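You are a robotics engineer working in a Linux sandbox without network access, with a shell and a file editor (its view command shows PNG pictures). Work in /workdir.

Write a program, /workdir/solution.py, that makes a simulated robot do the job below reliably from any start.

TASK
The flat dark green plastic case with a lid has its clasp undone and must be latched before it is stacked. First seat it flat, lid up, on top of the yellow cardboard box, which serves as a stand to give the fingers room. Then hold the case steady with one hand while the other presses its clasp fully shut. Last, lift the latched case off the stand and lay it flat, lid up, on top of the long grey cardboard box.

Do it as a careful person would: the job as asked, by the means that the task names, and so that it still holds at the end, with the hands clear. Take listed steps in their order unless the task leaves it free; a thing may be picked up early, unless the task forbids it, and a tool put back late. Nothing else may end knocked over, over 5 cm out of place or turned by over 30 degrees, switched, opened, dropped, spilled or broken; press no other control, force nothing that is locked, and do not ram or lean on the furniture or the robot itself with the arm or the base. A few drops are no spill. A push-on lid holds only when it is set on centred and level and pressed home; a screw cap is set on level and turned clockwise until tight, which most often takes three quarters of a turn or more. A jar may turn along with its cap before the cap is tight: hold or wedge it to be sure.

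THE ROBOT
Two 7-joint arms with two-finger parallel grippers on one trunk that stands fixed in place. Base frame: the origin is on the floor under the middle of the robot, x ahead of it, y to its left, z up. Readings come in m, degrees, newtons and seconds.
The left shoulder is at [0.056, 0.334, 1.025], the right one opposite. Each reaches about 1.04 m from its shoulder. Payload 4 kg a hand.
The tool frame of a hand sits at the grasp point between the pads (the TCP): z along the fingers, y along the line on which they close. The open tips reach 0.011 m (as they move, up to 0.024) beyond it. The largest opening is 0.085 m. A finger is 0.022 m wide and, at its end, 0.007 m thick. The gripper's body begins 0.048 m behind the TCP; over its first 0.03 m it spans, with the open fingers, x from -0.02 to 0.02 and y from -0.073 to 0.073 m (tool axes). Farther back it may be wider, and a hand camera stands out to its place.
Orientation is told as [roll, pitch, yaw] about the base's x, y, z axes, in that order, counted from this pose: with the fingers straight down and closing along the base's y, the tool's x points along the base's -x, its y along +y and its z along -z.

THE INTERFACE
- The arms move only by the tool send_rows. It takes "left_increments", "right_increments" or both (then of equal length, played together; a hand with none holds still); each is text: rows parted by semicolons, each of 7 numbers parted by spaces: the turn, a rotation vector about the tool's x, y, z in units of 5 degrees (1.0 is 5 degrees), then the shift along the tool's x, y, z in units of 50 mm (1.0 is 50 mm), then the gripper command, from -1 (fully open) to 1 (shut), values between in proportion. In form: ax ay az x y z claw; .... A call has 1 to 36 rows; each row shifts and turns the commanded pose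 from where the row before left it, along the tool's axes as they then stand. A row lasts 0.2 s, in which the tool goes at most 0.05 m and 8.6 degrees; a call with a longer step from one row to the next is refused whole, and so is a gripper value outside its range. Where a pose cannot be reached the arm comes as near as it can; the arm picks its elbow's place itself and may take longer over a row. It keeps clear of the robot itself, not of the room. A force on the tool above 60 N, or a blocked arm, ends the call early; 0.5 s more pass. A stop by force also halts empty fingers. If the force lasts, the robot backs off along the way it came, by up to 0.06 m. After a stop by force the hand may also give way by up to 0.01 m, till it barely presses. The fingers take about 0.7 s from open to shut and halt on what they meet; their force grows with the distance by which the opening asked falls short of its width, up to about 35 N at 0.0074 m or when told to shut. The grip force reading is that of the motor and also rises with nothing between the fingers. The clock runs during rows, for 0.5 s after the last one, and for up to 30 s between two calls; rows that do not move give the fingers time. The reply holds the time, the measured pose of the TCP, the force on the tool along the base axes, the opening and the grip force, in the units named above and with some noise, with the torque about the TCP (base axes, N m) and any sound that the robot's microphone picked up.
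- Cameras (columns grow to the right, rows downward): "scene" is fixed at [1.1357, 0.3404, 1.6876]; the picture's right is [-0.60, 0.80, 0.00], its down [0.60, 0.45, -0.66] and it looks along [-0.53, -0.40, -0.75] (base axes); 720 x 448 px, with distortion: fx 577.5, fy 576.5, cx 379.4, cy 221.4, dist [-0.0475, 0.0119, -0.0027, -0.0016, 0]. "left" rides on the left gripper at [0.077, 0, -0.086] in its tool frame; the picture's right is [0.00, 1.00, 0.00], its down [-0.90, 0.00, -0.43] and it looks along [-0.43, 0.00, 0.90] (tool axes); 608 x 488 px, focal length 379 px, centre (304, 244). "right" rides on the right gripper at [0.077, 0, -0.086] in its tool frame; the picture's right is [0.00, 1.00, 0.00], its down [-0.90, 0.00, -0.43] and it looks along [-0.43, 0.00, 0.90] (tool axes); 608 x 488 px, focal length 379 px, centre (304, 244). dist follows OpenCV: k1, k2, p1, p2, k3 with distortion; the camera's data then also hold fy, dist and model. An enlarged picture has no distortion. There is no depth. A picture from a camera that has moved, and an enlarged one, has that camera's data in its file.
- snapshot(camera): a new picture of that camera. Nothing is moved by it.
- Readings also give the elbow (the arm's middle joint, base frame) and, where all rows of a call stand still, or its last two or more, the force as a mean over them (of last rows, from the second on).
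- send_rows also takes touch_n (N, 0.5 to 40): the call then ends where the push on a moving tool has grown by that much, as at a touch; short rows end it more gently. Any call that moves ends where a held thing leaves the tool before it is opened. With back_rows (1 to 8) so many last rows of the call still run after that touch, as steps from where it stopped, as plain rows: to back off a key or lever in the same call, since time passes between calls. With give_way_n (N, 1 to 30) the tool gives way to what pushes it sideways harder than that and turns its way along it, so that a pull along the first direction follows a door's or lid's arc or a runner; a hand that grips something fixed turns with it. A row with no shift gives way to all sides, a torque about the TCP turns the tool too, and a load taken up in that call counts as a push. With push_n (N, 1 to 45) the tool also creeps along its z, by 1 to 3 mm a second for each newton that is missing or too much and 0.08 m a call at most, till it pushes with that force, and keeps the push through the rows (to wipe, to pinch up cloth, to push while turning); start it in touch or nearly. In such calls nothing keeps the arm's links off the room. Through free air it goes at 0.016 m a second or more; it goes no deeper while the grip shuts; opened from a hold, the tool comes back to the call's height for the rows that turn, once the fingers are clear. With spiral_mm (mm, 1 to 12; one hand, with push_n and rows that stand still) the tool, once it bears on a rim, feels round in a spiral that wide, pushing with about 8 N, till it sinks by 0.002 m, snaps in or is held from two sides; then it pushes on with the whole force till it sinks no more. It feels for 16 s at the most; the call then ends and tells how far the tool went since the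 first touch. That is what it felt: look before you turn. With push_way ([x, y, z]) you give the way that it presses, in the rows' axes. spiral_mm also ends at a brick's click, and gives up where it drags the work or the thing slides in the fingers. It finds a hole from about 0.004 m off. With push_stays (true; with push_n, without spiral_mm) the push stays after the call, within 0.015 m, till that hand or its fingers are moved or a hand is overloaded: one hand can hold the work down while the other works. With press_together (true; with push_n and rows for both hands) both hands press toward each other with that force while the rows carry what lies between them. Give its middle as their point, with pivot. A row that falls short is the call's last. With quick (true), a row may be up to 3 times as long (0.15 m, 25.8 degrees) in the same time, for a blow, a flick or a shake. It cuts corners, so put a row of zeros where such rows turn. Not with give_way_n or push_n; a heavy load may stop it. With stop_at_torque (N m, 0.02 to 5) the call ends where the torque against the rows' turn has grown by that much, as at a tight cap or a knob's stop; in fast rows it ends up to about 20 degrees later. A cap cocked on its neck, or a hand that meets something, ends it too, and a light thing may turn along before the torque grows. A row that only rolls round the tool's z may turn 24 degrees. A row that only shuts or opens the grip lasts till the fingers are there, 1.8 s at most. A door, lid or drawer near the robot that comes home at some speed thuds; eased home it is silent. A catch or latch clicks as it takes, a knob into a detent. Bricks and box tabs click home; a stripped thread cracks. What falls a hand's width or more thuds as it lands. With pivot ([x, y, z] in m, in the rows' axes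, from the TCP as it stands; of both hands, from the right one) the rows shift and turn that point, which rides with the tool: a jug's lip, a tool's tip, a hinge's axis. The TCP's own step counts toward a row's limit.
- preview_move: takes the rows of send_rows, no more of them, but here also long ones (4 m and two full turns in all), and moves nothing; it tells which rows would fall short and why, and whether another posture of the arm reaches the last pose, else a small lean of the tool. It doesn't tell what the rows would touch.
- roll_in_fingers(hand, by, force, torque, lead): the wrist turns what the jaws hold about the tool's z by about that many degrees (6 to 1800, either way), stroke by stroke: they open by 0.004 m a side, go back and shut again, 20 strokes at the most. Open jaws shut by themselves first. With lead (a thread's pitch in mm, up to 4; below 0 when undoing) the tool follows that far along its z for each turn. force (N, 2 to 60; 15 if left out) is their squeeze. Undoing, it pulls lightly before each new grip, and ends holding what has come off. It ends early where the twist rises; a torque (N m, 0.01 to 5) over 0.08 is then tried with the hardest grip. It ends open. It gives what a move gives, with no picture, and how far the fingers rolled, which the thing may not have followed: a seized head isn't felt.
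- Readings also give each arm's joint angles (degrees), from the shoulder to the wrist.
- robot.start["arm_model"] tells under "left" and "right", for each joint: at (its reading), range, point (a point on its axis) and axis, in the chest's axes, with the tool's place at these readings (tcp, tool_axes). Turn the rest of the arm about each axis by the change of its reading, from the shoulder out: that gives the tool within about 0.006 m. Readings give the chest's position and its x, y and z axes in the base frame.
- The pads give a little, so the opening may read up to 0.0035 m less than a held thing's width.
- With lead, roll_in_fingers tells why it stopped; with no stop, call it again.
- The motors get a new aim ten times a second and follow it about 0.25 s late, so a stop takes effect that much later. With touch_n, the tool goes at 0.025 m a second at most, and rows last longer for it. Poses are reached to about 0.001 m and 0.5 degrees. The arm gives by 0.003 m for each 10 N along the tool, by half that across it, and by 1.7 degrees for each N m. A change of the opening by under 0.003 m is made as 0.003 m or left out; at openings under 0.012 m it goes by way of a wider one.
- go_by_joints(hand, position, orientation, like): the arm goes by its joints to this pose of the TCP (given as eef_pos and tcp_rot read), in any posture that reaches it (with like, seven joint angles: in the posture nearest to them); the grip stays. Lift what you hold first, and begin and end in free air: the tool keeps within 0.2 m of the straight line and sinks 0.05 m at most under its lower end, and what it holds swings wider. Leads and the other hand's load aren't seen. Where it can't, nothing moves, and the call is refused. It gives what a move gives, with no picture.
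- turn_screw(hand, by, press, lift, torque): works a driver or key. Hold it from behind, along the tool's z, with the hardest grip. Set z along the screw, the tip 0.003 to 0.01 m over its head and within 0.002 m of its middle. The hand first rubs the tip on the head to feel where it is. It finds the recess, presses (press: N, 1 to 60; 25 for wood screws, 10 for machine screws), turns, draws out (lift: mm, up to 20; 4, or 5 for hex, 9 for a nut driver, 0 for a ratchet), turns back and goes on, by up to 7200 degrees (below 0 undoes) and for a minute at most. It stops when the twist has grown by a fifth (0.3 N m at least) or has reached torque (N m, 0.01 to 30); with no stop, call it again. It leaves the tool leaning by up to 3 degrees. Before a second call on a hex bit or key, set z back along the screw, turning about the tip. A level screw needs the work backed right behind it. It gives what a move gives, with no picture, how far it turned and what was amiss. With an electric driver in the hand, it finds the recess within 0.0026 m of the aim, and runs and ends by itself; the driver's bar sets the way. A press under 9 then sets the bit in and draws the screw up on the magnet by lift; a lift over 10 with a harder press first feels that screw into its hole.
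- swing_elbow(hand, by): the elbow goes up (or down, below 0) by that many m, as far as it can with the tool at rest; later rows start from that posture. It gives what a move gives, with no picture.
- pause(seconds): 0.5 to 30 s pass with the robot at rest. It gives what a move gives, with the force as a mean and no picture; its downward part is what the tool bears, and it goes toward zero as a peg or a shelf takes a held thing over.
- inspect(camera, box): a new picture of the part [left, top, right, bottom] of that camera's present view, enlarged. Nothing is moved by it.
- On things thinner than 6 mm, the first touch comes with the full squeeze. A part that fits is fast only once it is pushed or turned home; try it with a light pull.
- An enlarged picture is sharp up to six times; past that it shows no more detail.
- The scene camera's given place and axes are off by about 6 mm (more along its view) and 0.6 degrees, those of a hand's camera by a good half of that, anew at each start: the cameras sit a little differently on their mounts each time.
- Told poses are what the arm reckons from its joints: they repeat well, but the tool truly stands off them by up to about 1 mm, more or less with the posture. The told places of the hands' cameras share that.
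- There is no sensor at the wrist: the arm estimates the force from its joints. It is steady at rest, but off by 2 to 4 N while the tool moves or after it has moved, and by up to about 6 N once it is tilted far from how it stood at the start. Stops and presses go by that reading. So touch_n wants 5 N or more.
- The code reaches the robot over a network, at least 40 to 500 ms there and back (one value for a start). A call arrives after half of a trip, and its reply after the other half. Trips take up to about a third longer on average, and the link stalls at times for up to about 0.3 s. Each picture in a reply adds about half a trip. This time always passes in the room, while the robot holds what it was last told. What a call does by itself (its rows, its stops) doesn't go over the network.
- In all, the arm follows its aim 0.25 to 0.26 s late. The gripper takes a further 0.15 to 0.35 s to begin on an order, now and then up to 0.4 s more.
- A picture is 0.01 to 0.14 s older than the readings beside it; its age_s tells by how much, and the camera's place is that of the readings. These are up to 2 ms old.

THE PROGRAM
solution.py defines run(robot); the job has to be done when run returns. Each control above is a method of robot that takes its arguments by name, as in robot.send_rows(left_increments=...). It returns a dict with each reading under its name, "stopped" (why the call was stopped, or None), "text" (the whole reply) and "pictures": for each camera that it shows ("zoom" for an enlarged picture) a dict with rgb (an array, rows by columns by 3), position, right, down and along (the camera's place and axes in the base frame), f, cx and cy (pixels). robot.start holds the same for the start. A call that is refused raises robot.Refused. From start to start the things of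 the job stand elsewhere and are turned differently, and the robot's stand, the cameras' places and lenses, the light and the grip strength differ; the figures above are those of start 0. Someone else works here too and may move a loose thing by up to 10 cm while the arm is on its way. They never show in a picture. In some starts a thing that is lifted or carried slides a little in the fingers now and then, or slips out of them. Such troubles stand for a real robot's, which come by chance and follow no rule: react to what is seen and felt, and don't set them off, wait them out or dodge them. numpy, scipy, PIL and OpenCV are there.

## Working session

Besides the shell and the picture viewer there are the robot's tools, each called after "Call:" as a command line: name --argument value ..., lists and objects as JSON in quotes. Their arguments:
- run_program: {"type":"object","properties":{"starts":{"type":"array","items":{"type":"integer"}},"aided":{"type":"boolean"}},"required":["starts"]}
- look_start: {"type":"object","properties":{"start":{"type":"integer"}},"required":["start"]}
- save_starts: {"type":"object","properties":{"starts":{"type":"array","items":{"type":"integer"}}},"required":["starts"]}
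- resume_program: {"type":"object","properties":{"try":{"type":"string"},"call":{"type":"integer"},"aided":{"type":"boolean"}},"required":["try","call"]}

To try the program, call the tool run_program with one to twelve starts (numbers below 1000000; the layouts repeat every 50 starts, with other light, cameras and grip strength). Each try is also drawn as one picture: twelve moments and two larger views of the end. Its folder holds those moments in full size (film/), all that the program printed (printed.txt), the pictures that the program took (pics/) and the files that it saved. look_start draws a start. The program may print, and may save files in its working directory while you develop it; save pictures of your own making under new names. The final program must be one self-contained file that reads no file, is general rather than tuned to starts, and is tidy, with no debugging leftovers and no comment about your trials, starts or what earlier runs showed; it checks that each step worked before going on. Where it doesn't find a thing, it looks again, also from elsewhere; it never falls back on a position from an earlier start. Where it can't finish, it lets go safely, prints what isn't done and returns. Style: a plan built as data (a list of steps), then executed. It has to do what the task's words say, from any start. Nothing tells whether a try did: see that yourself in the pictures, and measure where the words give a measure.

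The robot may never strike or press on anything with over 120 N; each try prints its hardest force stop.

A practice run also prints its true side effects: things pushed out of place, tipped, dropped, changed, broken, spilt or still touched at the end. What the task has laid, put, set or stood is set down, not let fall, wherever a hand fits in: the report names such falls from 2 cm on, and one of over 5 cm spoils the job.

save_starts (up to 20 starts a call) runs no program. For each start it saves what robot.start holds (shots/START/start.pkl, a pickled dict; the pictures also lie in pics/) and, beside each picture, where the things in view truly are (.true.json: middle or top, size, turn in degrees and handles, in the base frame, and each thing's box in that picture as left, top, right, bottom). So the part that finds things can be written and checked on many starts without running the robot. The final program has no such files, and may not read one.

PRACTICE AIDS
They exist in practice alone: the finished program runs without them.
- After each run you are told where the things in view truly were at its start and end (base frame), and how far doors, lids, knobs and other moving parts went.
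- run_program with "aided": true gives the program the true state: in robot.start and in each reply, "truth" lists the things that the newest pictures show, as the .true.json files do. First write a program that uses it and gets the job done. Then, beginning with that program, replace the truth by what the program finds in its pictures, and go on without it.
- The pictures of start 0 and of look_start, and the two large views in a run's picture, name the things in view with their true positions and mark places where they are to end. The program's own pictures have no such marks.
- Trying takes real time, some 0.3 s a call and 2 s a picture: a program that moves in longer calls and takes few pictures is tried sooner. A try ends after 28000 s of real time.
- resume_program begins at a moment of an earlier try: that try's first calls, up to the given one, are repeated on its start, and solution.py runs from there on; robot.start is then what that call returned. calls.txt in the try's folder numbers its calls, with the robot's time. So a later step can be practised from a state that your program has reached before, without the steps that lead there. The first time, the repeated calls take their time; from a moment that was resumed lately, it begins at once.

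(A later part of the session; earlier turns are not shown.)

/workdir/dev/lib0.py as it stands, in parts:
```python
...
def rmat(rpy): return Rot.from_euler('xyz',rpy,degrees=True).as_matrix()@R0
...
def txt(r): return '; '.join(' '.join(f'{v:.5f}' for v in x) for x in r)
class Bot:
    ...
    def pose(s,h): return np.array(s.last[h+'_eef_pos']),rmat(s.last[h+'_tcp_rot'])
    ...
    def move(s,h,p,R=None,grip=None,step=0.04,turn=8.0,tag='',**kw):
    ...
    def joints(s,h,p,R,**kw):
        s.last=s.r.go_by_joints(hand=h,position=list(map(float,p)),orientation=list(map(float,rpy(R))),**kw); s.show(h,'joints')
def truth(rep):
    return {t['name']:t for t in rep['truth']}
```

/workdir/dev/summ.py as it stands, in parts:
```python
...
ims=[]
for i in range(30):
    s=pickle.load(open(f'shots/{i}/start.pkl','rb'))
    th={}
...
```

```bash
cd /workdir; grep -E "right t|parts case" runs/004_start24/printed.txt | cut -c1-260; cut -c1-60 runs/004_start24/calls.txt | tail -3
```

```text
 right t 9.9 p [0.502, 0.0976, 1.0547] r [90.0, 0.1, -75.2] F [-0.3, -2.5, 0.7] T [-0.37, 0.33, 0.14] w 0.0665 0.1 q [89.5, 42.6, 31.2, 121.1, -55.6, -61.5, 94.3] stop None {}
 right t 12.2 p [0.5979, 0.1238, 0.9401] r [89.9, 0.0, -75.1] F [-1.0, -1.4, -0.6] T [-0.18, 0.05, -0.07] w 0.0665 0.1 q [77.1, 62.4, 29.6, 106.5, -49.2, -61.1, 83.4] stop None {}
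 right t 17.0 p [0.6955, 0.1485, 0.9384] r [89.9, 0.0, -75.2] F [-0.7, -1.5, -0.3] T [-0.46, 0.2, -0.13] w 0.0665 0.2 q [68.0, 66.6, 30.9, 90.0, -45.7, -51.9, 87.5] stop None {}
     pre green parts case {'centre': [0.719, 0.215, 0.93], 'yaw': -90.0, 'tilt': 0}
empty right t 19.1 p [0.6952, 0.1487, 0.9385] r [89.9, 0.0, -75.1] F [-0.6, -1.4, -0.3] T [-0.46, 0.21, -0.12] w 0.0665 0.0 q [68.0, 66.5, 30.9, 90.0, -45.7, -51.9, 87.5] stop None {}
 right t 21.2 p [0.6953, 0.1489, 0.9346] r [89.9, 0.0, -75.1] F [0.3, -1.6, -0.2] T [-0.28, 0.18, 0.07] w 0.0504 0.1 q [68.0, 67.0, 30.8, 89.9, -45.8, -52.2, 87.3] stop None {}
 right t 23.1 p [0.6946, 0.1496, 0.935] r [89.7, -0.2, -75.2] F [-1.4, -1.9, -1.0] T [-0.4, 0.07, -0.02] w 0.0415 30.2 q [68.1, 66.9, 30.9, 89.8, -46.0, -51.8, 87.7] stop None {}
     gripped green parts case {'centre': [0.718, 0.216, 0.93], 'yaw': -90.0, 'tilt': 0}
 right t 25.3 p [0.6945, 0.1484, 0.9841] r [90.0, 0.1, -75.2] F [-0.1, -1.6, -2.8] T [-0.36, 0.16, -0.03] w 0.0415 30.8 q [68.9, 61.3, 32.3, 91.5, -45.1, -48.9, 89.6] stop None {}
lifted right t 27.0 p [0.6945, 0.1485, 0.9846] r [90.0, 0.2, -75.2] F [0.3, -1.6, -2.5] T [-0.38, 0.23, -0.02] w 0.0415 30.4 q [68.9, 61.3, 32.3, 91.4, -45.2, -48.9, 89.7] stop None {}
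     lifted green parts case {'centre': [0.718, 0.215, 0.98], 'yaw': -90.0, 'tilt': 1}
 right t 30.8 p [0.7262, -0.188, 0.9807] r [90.0, 0.1, -75.2] F [-0.8, -1.3, -3.1] T [-0.32, 0.07, -0.09] w 0.0415 30.5 q [36.2, 56.9, 38.0, 121.8, 1.5, -83.1, 58.6] stop None {}
above right t 32.5 p [0.7263, -0.1878, 0.981] r [90.0, 0.1, -75.2] F [-0.6, -1.5, -2.6] T [-0.29, 0.13, -0.07] w 0.0415 30.2 q [36.2, 56.9, 37.9, 121.7, 1.4, -83.0, 58.7] stop None {}
     above green parts case {'centre': [0.75, -0.121, 0.977], 'yaw': -90.0, 'tilt': 1}
 right t 36.2 p [0.7256, -0.1886, 0.9393] r [90.2, 0.5, -75.2] F [-0.9, -2.1, 0.3] T [-0.5, 0.48, 0.1] w 0.0413 30.0 q [34.8, 63.3, 35.4, 120.4, -2.1, -87.7, 58.4] stop stopped in row 13 (right hand): the force on the tool changed by as much as was asked; the 
     down green parts case {'centre': [0.75, -0.122, 0.936], 'yaw': -90.0, 'tilt': 1}
 right t 37.8 p [0.7254, -0.1886, 0.9392] r [90.4, -0.1, -75.2] F [-0.4, -2.0, 0.4] T [-0.38, 0.24, 0.14] w 0.066 0.0 q [34.9, 63.5, 35.6, 120.4, -2.2, -88.0, 58.8] stop None {}
     released green parts case {'centre': [0.75, -0.122, 0.935], 'yaw': -90.0, 'tilt': 0}
 right t 39.8 p [0.7252, -0.1879, 0.9399] r [90.0, -0.3, -75.2] F [-0.3, -2.0, 0.3] T [-0.21, 0.15, 0.16] w 0.0408 31.1 q [35.2, 63.1, 35.7, 120.6, -2.0, -87.3, 59.0] stop None {}
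     regripped green parts case {'centre': [0.75, -0.121, 0.935], 'yaw': -90.0, 'tilt': 0}
19 38.0 s snapshot
20 39.8 s send_rows
21 40.0 s snapshot
```

View /workdir/runs/004_start24/film.png

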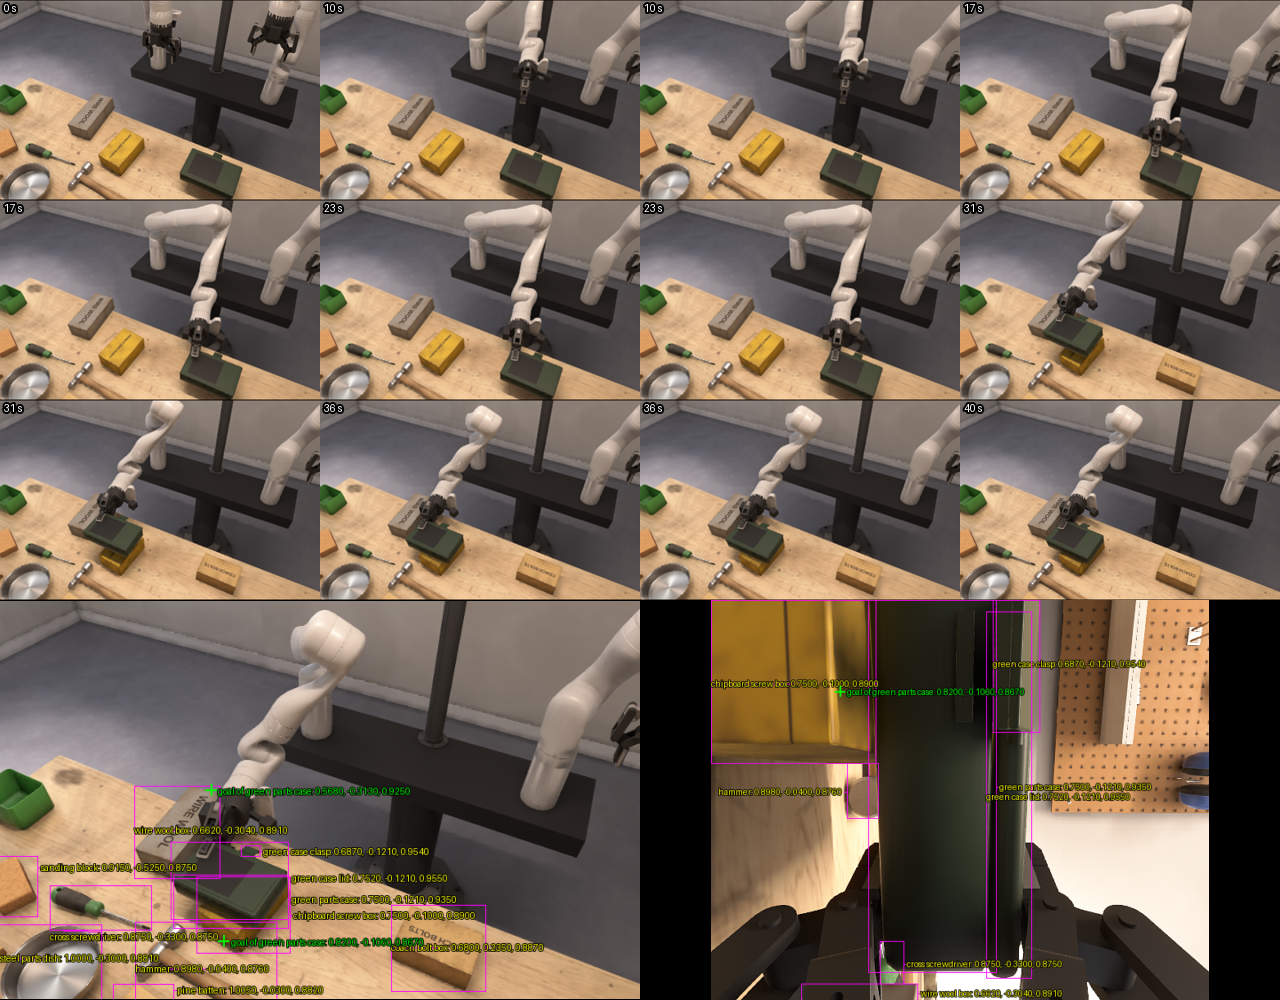

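```bash
cd /workdir; cat > dev/e3.py <<'E'
def g(w): return 1-2*w/0.085
def st(b,tag,cam='right'):
    T=truth(b.r.snapshot(camera=cam))
    for n in T:
        if n in('green parts case','green case clasp'): print('    ',tag,n,{k:v for k,v in T[n].items() if k in('centre','yaw','tilt','now','pivot')})
    return T
def run(robot):
    b=Bot(robot); b.grip['right']=1
    T=st(b,'s')
    pv=np.array(T['green case clasp']['pivot'])
    R=rmat([0,30,180])
    b.joints('left',pv+[-0.08,0.03,0.14],R)
    robot.snapshot(camera='left')
    b.move('left',b.pose('left')[0],grip=1)
    tip=0.024*R[:,2]+0.009*R[:,0]
    p=pv+[-0.017,0,0.02]
    b.move('left',p-tip,R,step=0.015)
    robot.snapshot(camera='left');robot.snapshot(camera='scene')
    st(b,'a')
    for dx,dz in [(-.017,.005),(-.017,-.002),(-.017,-.008),(-.015,-.014),(-.012,-.016),(-.009,-.016),(-.007,-.016),(-.005,-.016),(-.003,-.016),(-.001,-.016),(.001,-.016),(.003,-.016)]:
        r=b.move('left',pv+[dx,0,dz]-tip,R,step=0.003,tag=str((dx,dz)))
        print([l for l in r['text'].split('\n') if not any(k in l for k in('eef','rot','force:','torque:','grip_','joint','elbow','chest','time_s'))], r['right_contact_force'], r['right_torque'])
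        T=st(b,'')
    robot.snapshot(camera='left');robot.snapshot(camera='scene')
    b.move('left',pv+[-0.03,0,0.03]-tip,R,step=0.01)
    st(b,'')
    robot.snapshot(camera='left')
E
cat dev/lib0.py dev/e3.py > solution.py
```

```text
(no output)
```

Call:
resume_program --try "004_start24" --call 20 --aided true

```text
start 24: the program ran to its end; ended at 79 s after 37 calls; force stops 0; side effects: green case is still touched; green case lid is still touched; picture: runs/005_start24/film.png
truly, at the start (base frame, m): green parts case middle [0.719, 0.215, 0.93], turned -90.0 degrees; chipboard screw box middle [0.75, -0.1, 0.89], turned 175.0 degrees; green case clasp middle [0.655, 0.215, 0.949], turned to 70.0 degrees (shut 0.0, open 80.0); wire wool box middle [0.662, -0.304, 0.891], turned 6.0 degrees; green case lid middle [0.72, 0.215, 0.95], turned to -0.0 degrees (shut 0.0, open 170.0); coach bolt box middle [0.68, 0.235, 0.887], turned -90.0 degrees
truly, at the end (base frame, m): green parts case middle [0.757, -0.123, 0.935], turned -94.0 degrees; chipboard screw box middle [0.75, -0.1, 0.89], turned 175.0 degrees; green case clasp middle [0.7, -0.119, 0.946], turned to 12.0 degrees (shut 0.0, open 80.0); wire wool box middle [0.662, -0.304, 0.891], turned 6.0 degrees; green case lid middle [0.758, -0.123, 0.955], turned to -0.0 degrees (shut 0.0, open 170.0); hammer middle [0.898, -0.04, 0.876], turned -93.0 degrees; cross screwdriver middle [0.875, -0.33, 0.875], turned 98.0 degrees; steel parts dish middle [1.0, -0.3, 0.881], turned -90.0 degrees; pine batten middle [1.005, -0.03, 0.882], turned -95.0 degrees; coach bolt box middle [0.68, 0.235, 0.887], turned -90.0 degrees; sanding block middle [0.915, -0.525, 0.875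], turned -114.0 degrees
truly, parts that move: green case clasp turns from 0 (shut) to 80 (open) degrees: 70 at the start, 10.6 to 70 on the way, 12 at the end; green case lid turns from 0 (shut) to 170 (open) degrees: -0 at the start, -0 to -0 on the way, -0 at the end; left workbench drawer slides from 0 (shut) to 544 (open) mm: 0 at the start, 0 to 0 on the way, 0 at the end; right workbench drawer slides from 0 (shut) to 544 (open) mm: 0 at the start, 0 to 0 on the way, 0 at the end
 0.946], 'pivot': [0.699, -0.121, 0.956], 'now': 12.0}
(-0.005, -0.016) left t 69.8 p [0.6719, -0.1215, 0.9558] r [0.1, 29.8, -179.9] F [-6.4, 1.9, -1.3] T [-0.15, -0.2, -0.01] w 0.0 21.9 q [45.4, 52.4, 2.7, 47.9, 21.1, 59.3, -51.9] stop None {}
[] [4.6, -3.2, -0.8] [-0.33, 0.21, -0.21]
      green parts case {'centre': [0.753, -0.121, 0.935], 'yaw': -90.0, 'tilt': 0}
      green case clasp {'centre': [0.696, -0.121, 0.946], 'pivot': [0.7, -0.121, 0.956], 'now': 11.6}
(-0.003, -0.016) left t 71.2 p [0.6737, -0.1212, 0.9553] r [0.0, 30.2, 179.8] F [-7.3, 1.7, -0.9] T [-0.12, 0.07, -0.05] w 0.0 22.1 q [45.5, 52.4, 2.9, 48.3, 21.4, 58.7, -51.9] stop None {}
[] [7.5, -2.5, 0.2] [-0.32, 0.36, -0.33]
      green parts case {'centre': [0.755, -0.121, 0.935], 'yaw': -91.0, 'tilt': 0}
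      green case clasp {'centre': [0.698, -0.121, 0.946], 'pivot': [0.702, -0.121, 0.956], 'now': 10.6}
(-0.001, -0.016) left t 72.7 p [0.6788, -0.1204, 0.9568] r [0.3, 29.9, -179.6] F [-5.6, 1.6, -0.7] T [-0.18, 0.01, 0.04] w 0.0 22.2 q [44.9, 53.0, 2.6, 46.6, 21.0, 59.6, -51.3] stop None {}
[] [5.2, -1.9, -0.3] [-0.24, 0.21, -0.3]
      green parts case {'centre': [0.76, -0.123, 0.935], 'yaw': -94.0, 'tilt': 0}
      green case clasp {'centre': [0.703, -0.119, 0.946], 'pivot': [0.707, -0.119, 0.956], 'now': 11.3}
(0.001, -0.016) left t 73.9 p [0.6793, -0.1208, 0.9567] r [0.0, 29.9, -180.0] F [-6.5, 2.3, -0.2] T [-0.25, 0.02, -0.05] w 0.0 22.3 q [45.0, 53.3, 2.6, 46.1, 21.0, 60.0, -51.1] stop None {}
[] [5.7, -2.5, -0.3] [-0.29, 0.21, -0.28]
      green parts case {'centre': [0.76, -0.124, 0.935], 'yaw': -94.0, 'tilt': 0}
      green case clasp {'centre': [0.703, -0.119, 0.946], 'pivot': [0.707, -0.12, 0.956], 'now': 11.2}
(0.003, -0.016) left t 75.1 p [0.6801, -0.1214, 0.9567] r [0.0, 29.9, -180.0] F [-7.9, 2.0, -0.2] T [-0.18, 0.01, 0.08] w 0.0 22.2 q [44.9, 53.5, 2.6, 45.7, 21.0, 60.2, -51.0] stop None {}
[] [7.7, -2.7, -0.7] [-0.33, 0.14, -0.36]
      green parts case {'centre': [0.761, -0.124, 0.935], 'yaw': -95.0, 'tilt': 0}
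      green case clasp {'centre': [0.704, -0.12, 0.946], 'pivot': [0.708, -0.12, 0.956], 'now': 11.0}
 left t 77.9 p [0.6518, -0.1198, 1.003] r [-0.2, 30.8, -180.0] F [0.1, 1.9, -0.4] T [-0.13, -0.1, -0.12] w 0.0 25.3 q [47.3, 48.0, 3.4, 48.8, 21.7, 62.6, -52.1] stop None {}
      green parts case {'centre': [0.757, -0.123, 0.935], 'yaw': -94.0, 'tilt': 0}
      green case clasp {'centre': [0.7, -0.119, 0.946], 'pivot': [0.705, -0.119, 0.956], 'now': 11.9}
```

```bash
cd /workdir; cut -c1-200 runs/005_start24/printed.txt | sed 's/ q \[.*//' | head -44; ls runs/005_start24/pics | grep png | tr '\n' ' '
```

```text
     s green parts case {'centre': [0.75, -0.121, 0.935], 'yaw': -90.0, 'tilt': 0}
     s green case clasp {'centre': [0.687, -0.121, 0.954], 'pivot': [0.698, -0.121, 0.956], 'now': 70.0}
joints left t 52.2 p [0.618, -0.091, 1.0957] r [-0.2, 29.7, 179.7] F [1.0, 1.2, -1.0] T [-0.1, 0.06, -0.04] w 0.0852 0.1
 left t 54.7 p [0.618, -0.0915, 1.0958] r [0.2, 29.9, 179.9] F [0.4, 0.4, -0.5] T [-0.02, -0.1, 0.07] w 0.0 25.4
 left t 57.0 p [0.6618, -0.1202, 0.9924] r [-0.2, 30.3, -179.7] F [-0.3, 1.5, -0.8] T [-0.2, -0.08, 0.03] w 0.0 25.7
     a green parts case {'centre': [0.75, -0.121, 0.935], 'yaw': -90.0, 'tilt': 0}
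     a green case clasp {'centre': [0.687, -0.121, 0.954], 'pivot': [0.698, -0.121, 0.956], 'now': 70.0}
(-0.017, 0.005) left t 59.8 p [0.6605, -0.1208, 0.9777] r [0.0, 29.8, 179.9] F [0.9, -0.6, 0.4] T [0.17, -0.01, 0.1] w 0.0 25.1
[] [-0.7, -2.9, -0.3] [-0.49, 0.23, 0.26]
      green parts case {'centre': [0.75, -0.121, 0.935], 'yaw': -90.0, 'tilt': 0}
      green case clasp {'centre': [0.687, -0.121, 0.954], 'pivot': [0.698, -0.121, 0.956], 'now': 70.0}
(-0.017, -0.002) left t 61.4 p [0.6611, -0.1205, 0.97] r [0.0, 29.8, 179.9] F [0.8, 0.6, 0.7] T [-0.04, -0.12, 0.08] w 0.0 25.0
[] [-1.0, -2.7, 0.6] [-0.46, 0.42, 0.27]
      green parts case {'centre': [0.75, -0.121, 0.935], 'yaw': -90.0, 'tilt': 0}
      green case clasp {'centre': [0.687, -0.121, 0.954], 'pivot': [0.698, -0.121, 0.956], 'now': 69.6}
(-0.017, -0.008) left t 62.8 p [0.6611, -0.1216, 0.9653] r [-0.2, 30.4, 179.8] F [-0.3, 1.2, 2.1] T [0.0, -0.12, 0.04] w 0.0 22.2
[] [-1.0, -3.3, 0.6] [-0.43, 0.49, 0.24]
      green parts case {'centre': [0.751, -0.121, 0.935], 'yaw': -90.0, 'tilt': 0}
      green case clasp {'centre': [0.688, -0.122, 0.952], 'pivot': [0.698, -0.122, 0.955], 'now': 57.7}
(-0.015, -0.014) left t 64.5 p [0.6628, -0.1209, 0.9576] r [0.2, 30.0, 179.9] F [-0.5, 0.8, 0.8] T [0.03, -0.18, -0.04] w 0.0 21.9
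[] [-0.5, -1.9, -0.1] [-0.44, 0.18, -0.09]
      green parts case {'centre': [0.751, -0.121, 0.935], 'yaw': -90.0, 'tilt': 0}
      green case clasp {'centre': [0.69, -0.121, 0.948], 'pivot': [0.698, -0.121, 0.955], 'now': 34.5}
(-0.012, -0.016) left t 65.9 p [0.6659, -0.1208, 0.9555] r [0.1, 29.8, -179.6] F [-2.7, 1.8, -0.4] T [-0.12, -0.13, -0.01] w 0.0 22.3
[] [0.8, -3.1, -0.7] [-0.38, 0.25, -0.06]
      green parts case {'centre': [0.751, -0.121, 0.935], 'yaw': -90.0, 'tilt': 0}
      green case clasp {'centre': [0.692, -0.121, 0.947], 'pivot': [0.699, -0.121, 0.956], 'now': 25.0}
(-0.009, -0.016) left t 67.3 p [0.6687, -0.1215, 0.9565] r [0.0, 29.7, 179.9] F [-2.3, 2.1, -0.4] T [-0.11, 0.0, -0.04] w 0.0 22.4
[] [0.9, -3.3, -0.8] [-0.33, 0.13, -0.07]
      green parts case {'centre': [0.751, -0.12, 0.935], 'yaw': -90.0, 'tilt': 0}
      green case clasp {'centre': [0.694, -0.121, 0.947], 'pivot': [0.699, -0.121, 0.956], 'now': 17.6}
(-0.007, -0.016) left t 68.5 p [0.6707, -0.1215, 0.9553] r [-0.3, 29.9, 179.6] F [-3.8, 1.7, -0.8] T [-0.02, -0.15, 0.03] w 0.0 22.6
[] [2.4, -3.0, -0.8] [-0.35, 0.12, -0.16]
      green parts case {'centre': [0.752, -0.12, 0.935], 'yaw': -90.0, 'tilt': 0}
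      green case clasp {'centre': [0.695, -0.121, 0.946], 'pivot': [0.699, -0.121, 0.956], 'now': 12.0}
(-0.005, -0.016) left t 69.8 p [0.6719, -0.1215, 0.9558] r [0.1, 29.8, -179.9] F [-6.4, 1.9, -1.3] T [-0.15, -0.2, -0.01] w 0.0 21.9
[] [4.6, -3.2, -0.8] [-0.33, 0.21, -0.21]
      green parts case {'centre': [0.753, -0.121, 0.935], 'yaw': -90.0, 'tilt': 0}
      green case clasp {'centre': [0.696, -0.121, 0.946], 'pivot': [0.7, -0.121, 0.956], 'now': 11.6}
(-0.003, -0.016) left t 71.2 p [0.6737, -0.1212, 0.9553] r [0.0, 30.2, 179.8] F [-7.3, 1.7, -0.9] T [-0.12, 0.07, -0.05] w 0.0 22.1
[] [7.5, -2.5, 0.2] [-0.32, 0.36, -0.33]
      green parts case {'centre': [0.755, -0.121, 0.935], 'yaw': -91.0, 'tilt': 0}
      green case clasp {'centre': [0.698, -0.121, 0.946], 'pivot': [0.702, -0.121, 0.956], 'now': 10.6}
(-0.001, -0.016) left t 72.7 p [0.6788, -0.1204, 0.9568] r [0.3, 29.9, -179.6] F [-5.6, 1.6, -0.7] T [-0.18, 0.01, 0.04] w 0.0 22.2
027_right.png 030_left.png 033_left.png 034_scene.png 035_right.png 037_right.png 039_right.png 042_right.png 044_right.png 046_right.png 048_right.png 051_right.png 053_right.png 055_right.png 057_right.png 060_right.png 062_right.png 063_left.png 064_scene.png 066_right.png 067_left.png 
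```

View /workdir/runs/005_start24/film.png

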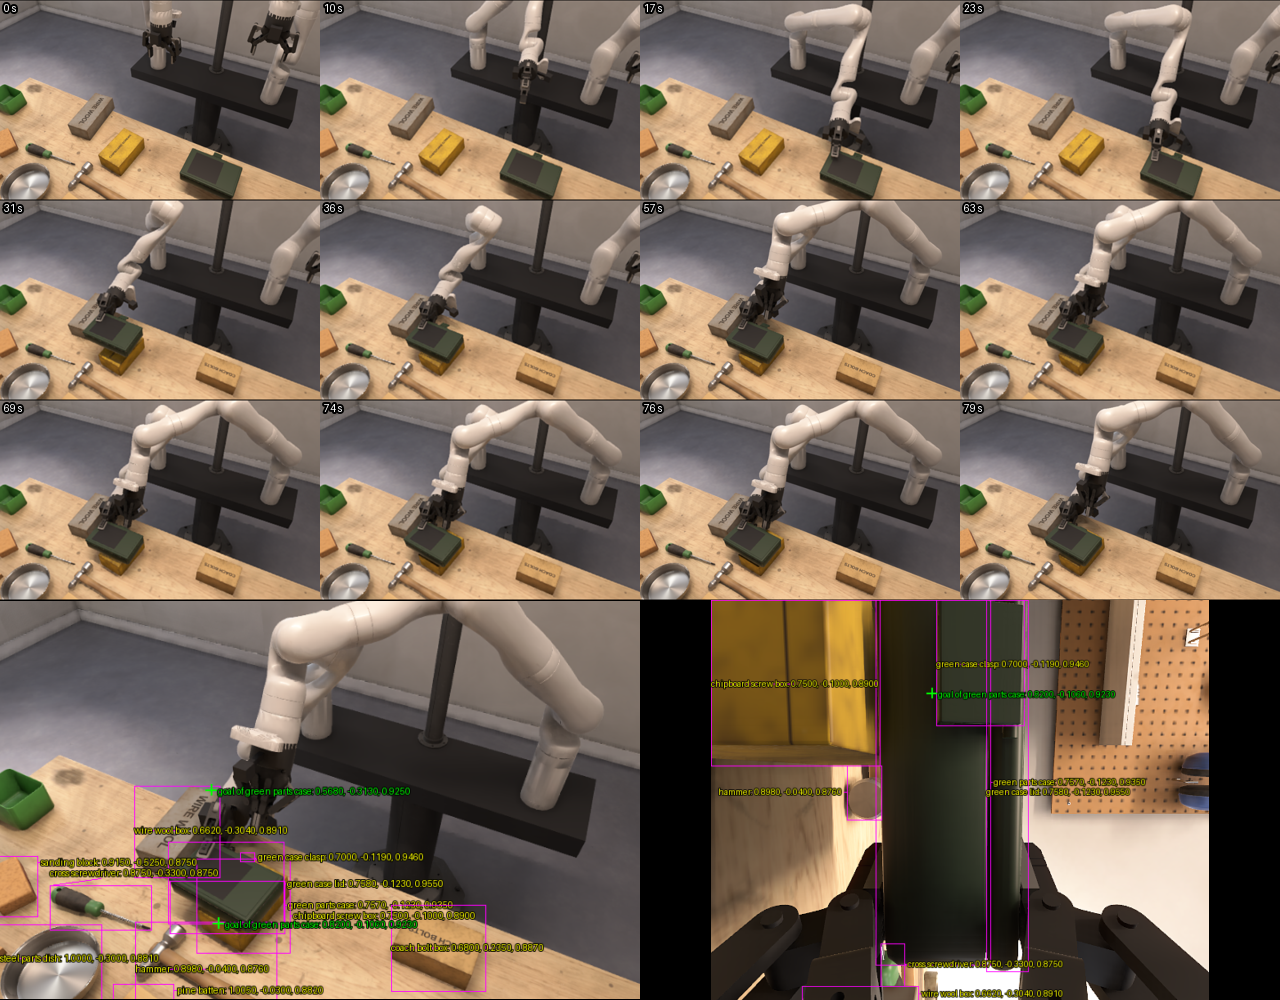

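```bash
cd /workdir; cat > dev/e4.py <<'E'
def g(w): return 1-2*w/0.085
def aim(az,t,flip=False):
    return rmat([0,t,180+az]) if not flip else rmat([0,-t,az])
def extra(r): return [l for l in r['text'].split('\n') if not any(k in l for k in('eef','rot','force:','torque:','grip_','joint','elbow','chest','time_s'))]
def run(robot):
    b=Bot(robot); T=truth(robot.start)
    b.show=lambda *a,**k:None
    c=np.array(T['green parts case']['centre']); pv=np.array(T['green case clasp']['pivot'])
    RL=rmat([-20,-25,0])
    b.move('left',c+[-0.02,0.03,0.12],RL,grip=1)
    b.move('left',c+[-0.02,0.03,0.06])
    b.move('left',c+[-0.02,0.03,0.035],touch_n=6,step=0.004)
    w=RL.T@[0,0,-1]
    r=robot.send_rows(left_increments='0 0 0 0 0 0 1;'*5+'0 0 0 0 0 0 1',push_n=35,push_way=list(map(float,w)),push_stays=True); print(extra(r),r['left_contact_force'],r['left_eef_pos'])
    b.last=r
    R=rmat([0,-70,25])
    R=R@Rot.from_euler('z',-90,degrees=True).as_matrix()
    b.move('right',pv+[-0.16,-0.08,0.12],R,grip=1)
    tip=0.024*R[:,2]
    b.move('right',pv+[-0.06,-0.02,0.03]-tip,R)
    b.move('right',pv+[-0.017,-0.002,0.02]-tip,R,step=0.015)
    b.move('right',pv+[-0.017,-0.002,-0.010]-tip,R,step=0.005)
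    r=b.move('right',pv+[-0.014,-0.002,-0.016]-tip,R,step=0.005); print(extra(r))
    robot.snapshot(camera='right')
    F0=np.array(r['right_contact_force'])
    for i in range(16):
        d=R.T@[0.0015,0,0]/0.05
        r=robot.send_rows(right_increments=txt([[0,0,0,*d,1],[0,0,0,0,0,0,1],[0,0,0,0,0,0,1]]))
        T=truth(r); k=T.get('green case clasp',{})
        print(i,np.round(np.array(r['right_contact_force'])-F0,1),r['right_eef_pos'],k.get('now'),k.get('pivot'),extra(r))
        if k.get('now',9)<3: break
    r=robot.send_rows(right_increments=txt([[0,0,0,0,0,-.5,1]]*2)); print(truth(r).get('green case clasp'))
    robot.snapshot(camera='right')
E
cat dev/lib0.py dev/e4.py > solution.py
```

```text
(no output)
```

Call:
run_program --starts '[24]' --aided true

```text
start 24: the program ran to its end; ended at 41 s after 28 calls; force stops 0; side effects: green case lid is still touched; picture: runs/006_start24/film.png
truly, at the start (base frame, m): green parts case middle [0.719, 0.215, 0.93], turned -90.0 degrees; chipboard screw box middle [0.75, -0.1, 0.89], turned 175.0 degrees; green case clasp middle [0.655, 0.215, 0.949], turned to 70.0 degrees (shut 0.0, open 80.0); wire wool box middle [0.662, -0.304, 0.891], turned 6.0 degrees; green case lid middle [0.72, 0.215, 0.95], turned to -0.0 degrees (shut 0.0, open 170.0); coach bolt box middle [0.68, 0.235, 0.887], turned -90.0 degrees
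truly, at the end (base frame, m): green parts case middle [0.729, 0.215, 0.929], turned -88.0 degrees; chipboard screw box middle [0.75, -0.1, 0.89], turned 175.0 degrees; green case clasp middle [0.674, 0.213, 0.939], turned to 0.0 degrees (shut 0.0, open 80.0); wire wool box middle [0.662, -0.304, 0.891], turned 6.0 degrees; green case lid middle [0.731, 0.215, 0.949], turned to -0.0 degrees (shut 0.0, open 170.0); coach bolt box middle [0.68, 0.235, 0.887], turned -90.0 degrees; wire brush middle [0.856, 0.32, 0.88], turned -88.0 degrees; clamp bracket middle [0.965, 0.2, 0.885], turned -107.0 degrees; big nut middle [0.65, 0.53, 0.864], turned -50.0 degrees; steel plate middle [0.97, 0.39, 0.863], turned -81.0 degrees; left workbench drawer middle [0.829, 0.419, 0.735], slid to 0.0 (shut 0.0, open 0.544); long bolt middle [0.692, 0.581, 0.865], turned 20.0 degrees; sprocket middle [0.9, 0.56, 0.868], turned -90.0 degrees; long bolt middle [0.747, 0.618, 0.865], turned -138.0 degrees; pine batten middle [1.005, -0.03, 0.882], turned -95.0 degrees; hammer middle [0.898, -0.04, 0.876], turned -93.0 degrees
truly, parts that move: green case clasp turns from 0 (shut) to 80 (open) degrees: 70 at the start, 0 to 70 on the way, 0 at the end; green case lid turns from 0 (shut) to 170 (open) degrees: -0 at the start, -0 to -0 on the way, -0 at the end; left workbench drawer slides from 0 (shut) to 544 (open) mm: 0 at the start, 0 to 0 on the way, 0 at the end
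['left_still pressing with: 35'] [-9.9, 4.5, 34.3] [0.6991, 0.2449, 0.9786]
['left_still pressing with: 35']
0 [ 0.  -0.1 -0.2] [0.6329, 0.2033, 0.9416] 28.3 [0.67, 0.213, 0.949] ['left_still pressing with: 35']
1 [ 0.2  0.  -0.6] [0.6343, 0.2036, 0.942] 25.0 [0.67, 0.213, 0.949] ['left_still pressing with: 35']
2 [ 0.2  0.4 -0.3] [0.6356, 0.2038, 0.9422] 21.2 [0.67, 0.213, 0.949] ['left_still pressing with: 35']
3 [ 0.1 -0.7 -0.5] [0.6371, 0.2038, 0.9415] 17.3 [0.671, 0.213, 0.949] ['left_still pressing with: 35']
4 [-1.  -0.7 -1.6] [0.6382, 0.2042, 0.9416] 13.9 [0.671, 0.213, 0.949] ['left_still pressing with: 35']
5 [-1.9 -1.4 -1.4] [0.6393, 0.2041, 0.9414] 12.0 [0.671, 0.213, 0.949] ['left_still pressing with: 35']
6 [-3.5 -1.6 -1. ] [0.6398, 0.2039, 0.9412] 11.4 [0.671, 0.213, 0.949] ['left_still pressing with: 35']
7 [-5.3 -3.3 -0.9] [0.6404, 0.2038, 0.9414] 10.7 [0.672, 0.213, 0.949] ['left_still pressing with: 35']
8 [-6.8 -3.5 -0.8] [0.6413, 0.2039, 0.9411] 9.9 [0.672, 0.213, 0.949] ['left_still pressing with: 35']
9 [-7.6 -4.  -0.5] [0.6418, 0.204, 0.9412] 9.8 [0.673, 0.213, 0.949] ['left_still pressing with: 35']
10 [-8.8 -5.  -0.4] [0.6424, 0.2039, 0.9413] 9.1 [0.673, 0.213, 0.949] ['left_still pressing with: 35']
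11 [-10.1  -5.2  -0.2] [0.6436, 0.204, 0.9412] 8.5 [0.674, 0.213, 0.949] ['left_still pressing with: 35']
12 [-10.7  -5.4   0. ] [0.6445, 0.2041, 0.9412] 8.4 [0.675, 0.213, 0.949] ['left_still pressing with: 35']
13 [-11.4  -6.    0.3] [0.6457, 0.2041, 0.941] 7.9 [0.676, 0.213, 0.949] ['left_still pressing with: 35']
14 [-11.2  -5.9   0.2] [0.647, 0.204, 0.9406] 5.1 [0.676, 0.213, 0.949] ['left_still pressing with: 35']
15 [-11.5  -6.3  -0.7] [0.6487, 0.2042, 0.9408] 1.0 [0.677, 0.213, 0.949] ['left_still pressing with: 35']
{'name': 'green case clasp', 'centre': [0.675, 0.213, 0.939], 'handles': [[0.673, 0.213, 0.932]], 'moves': 'turns', 'axis': [-0.03, 1.0, 0.0], 'pivot': [0.677, 0.213, 0.949], 'now': 0.0, 'shut_open': [0.0, 80.0]}
```

```bash
cd /workdir; python3 - <<'E'
s=open('dev/e4.py').read()
s=s.replace("for i in range(16):","log=[]\n    for i in range(30):").replace("[0.0015,0,0]","[0.002,0,0]")
s=s.replace("        print(i,np.round(np.array(r['right_contact_force'])-F0,1),r['right_eef_pos'],k.get('now'),k.get('pivot'),extra(r))","        log.append((round(float(F0[0]-r['right_contact_force'][0]),1),k.get('now')))\n        if len(extra(r))>1: log.append(extra(r))")
s=s.replace("if k.get('now',9)<3: break","if k.get('now',9)<0.3: break")
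s=s.replace("; print(truth(r).get('green case clasp'))","; print(extra(r),truth(r).get('green case clasp')['now'],r['right_grip_force'],log)").replace("; print(extra(r))","").replace("; print(extra(r),r['left_contact_force'],r['left_eef_pos'])","")
s=s.replace("    robot.snapshot(camera='right')\n    F0","    F0")
open('dev/e4.py','w').write(s)
E
cat dev/lib0.py dev/e4.py > solution.py
```

```text
(no output)
```

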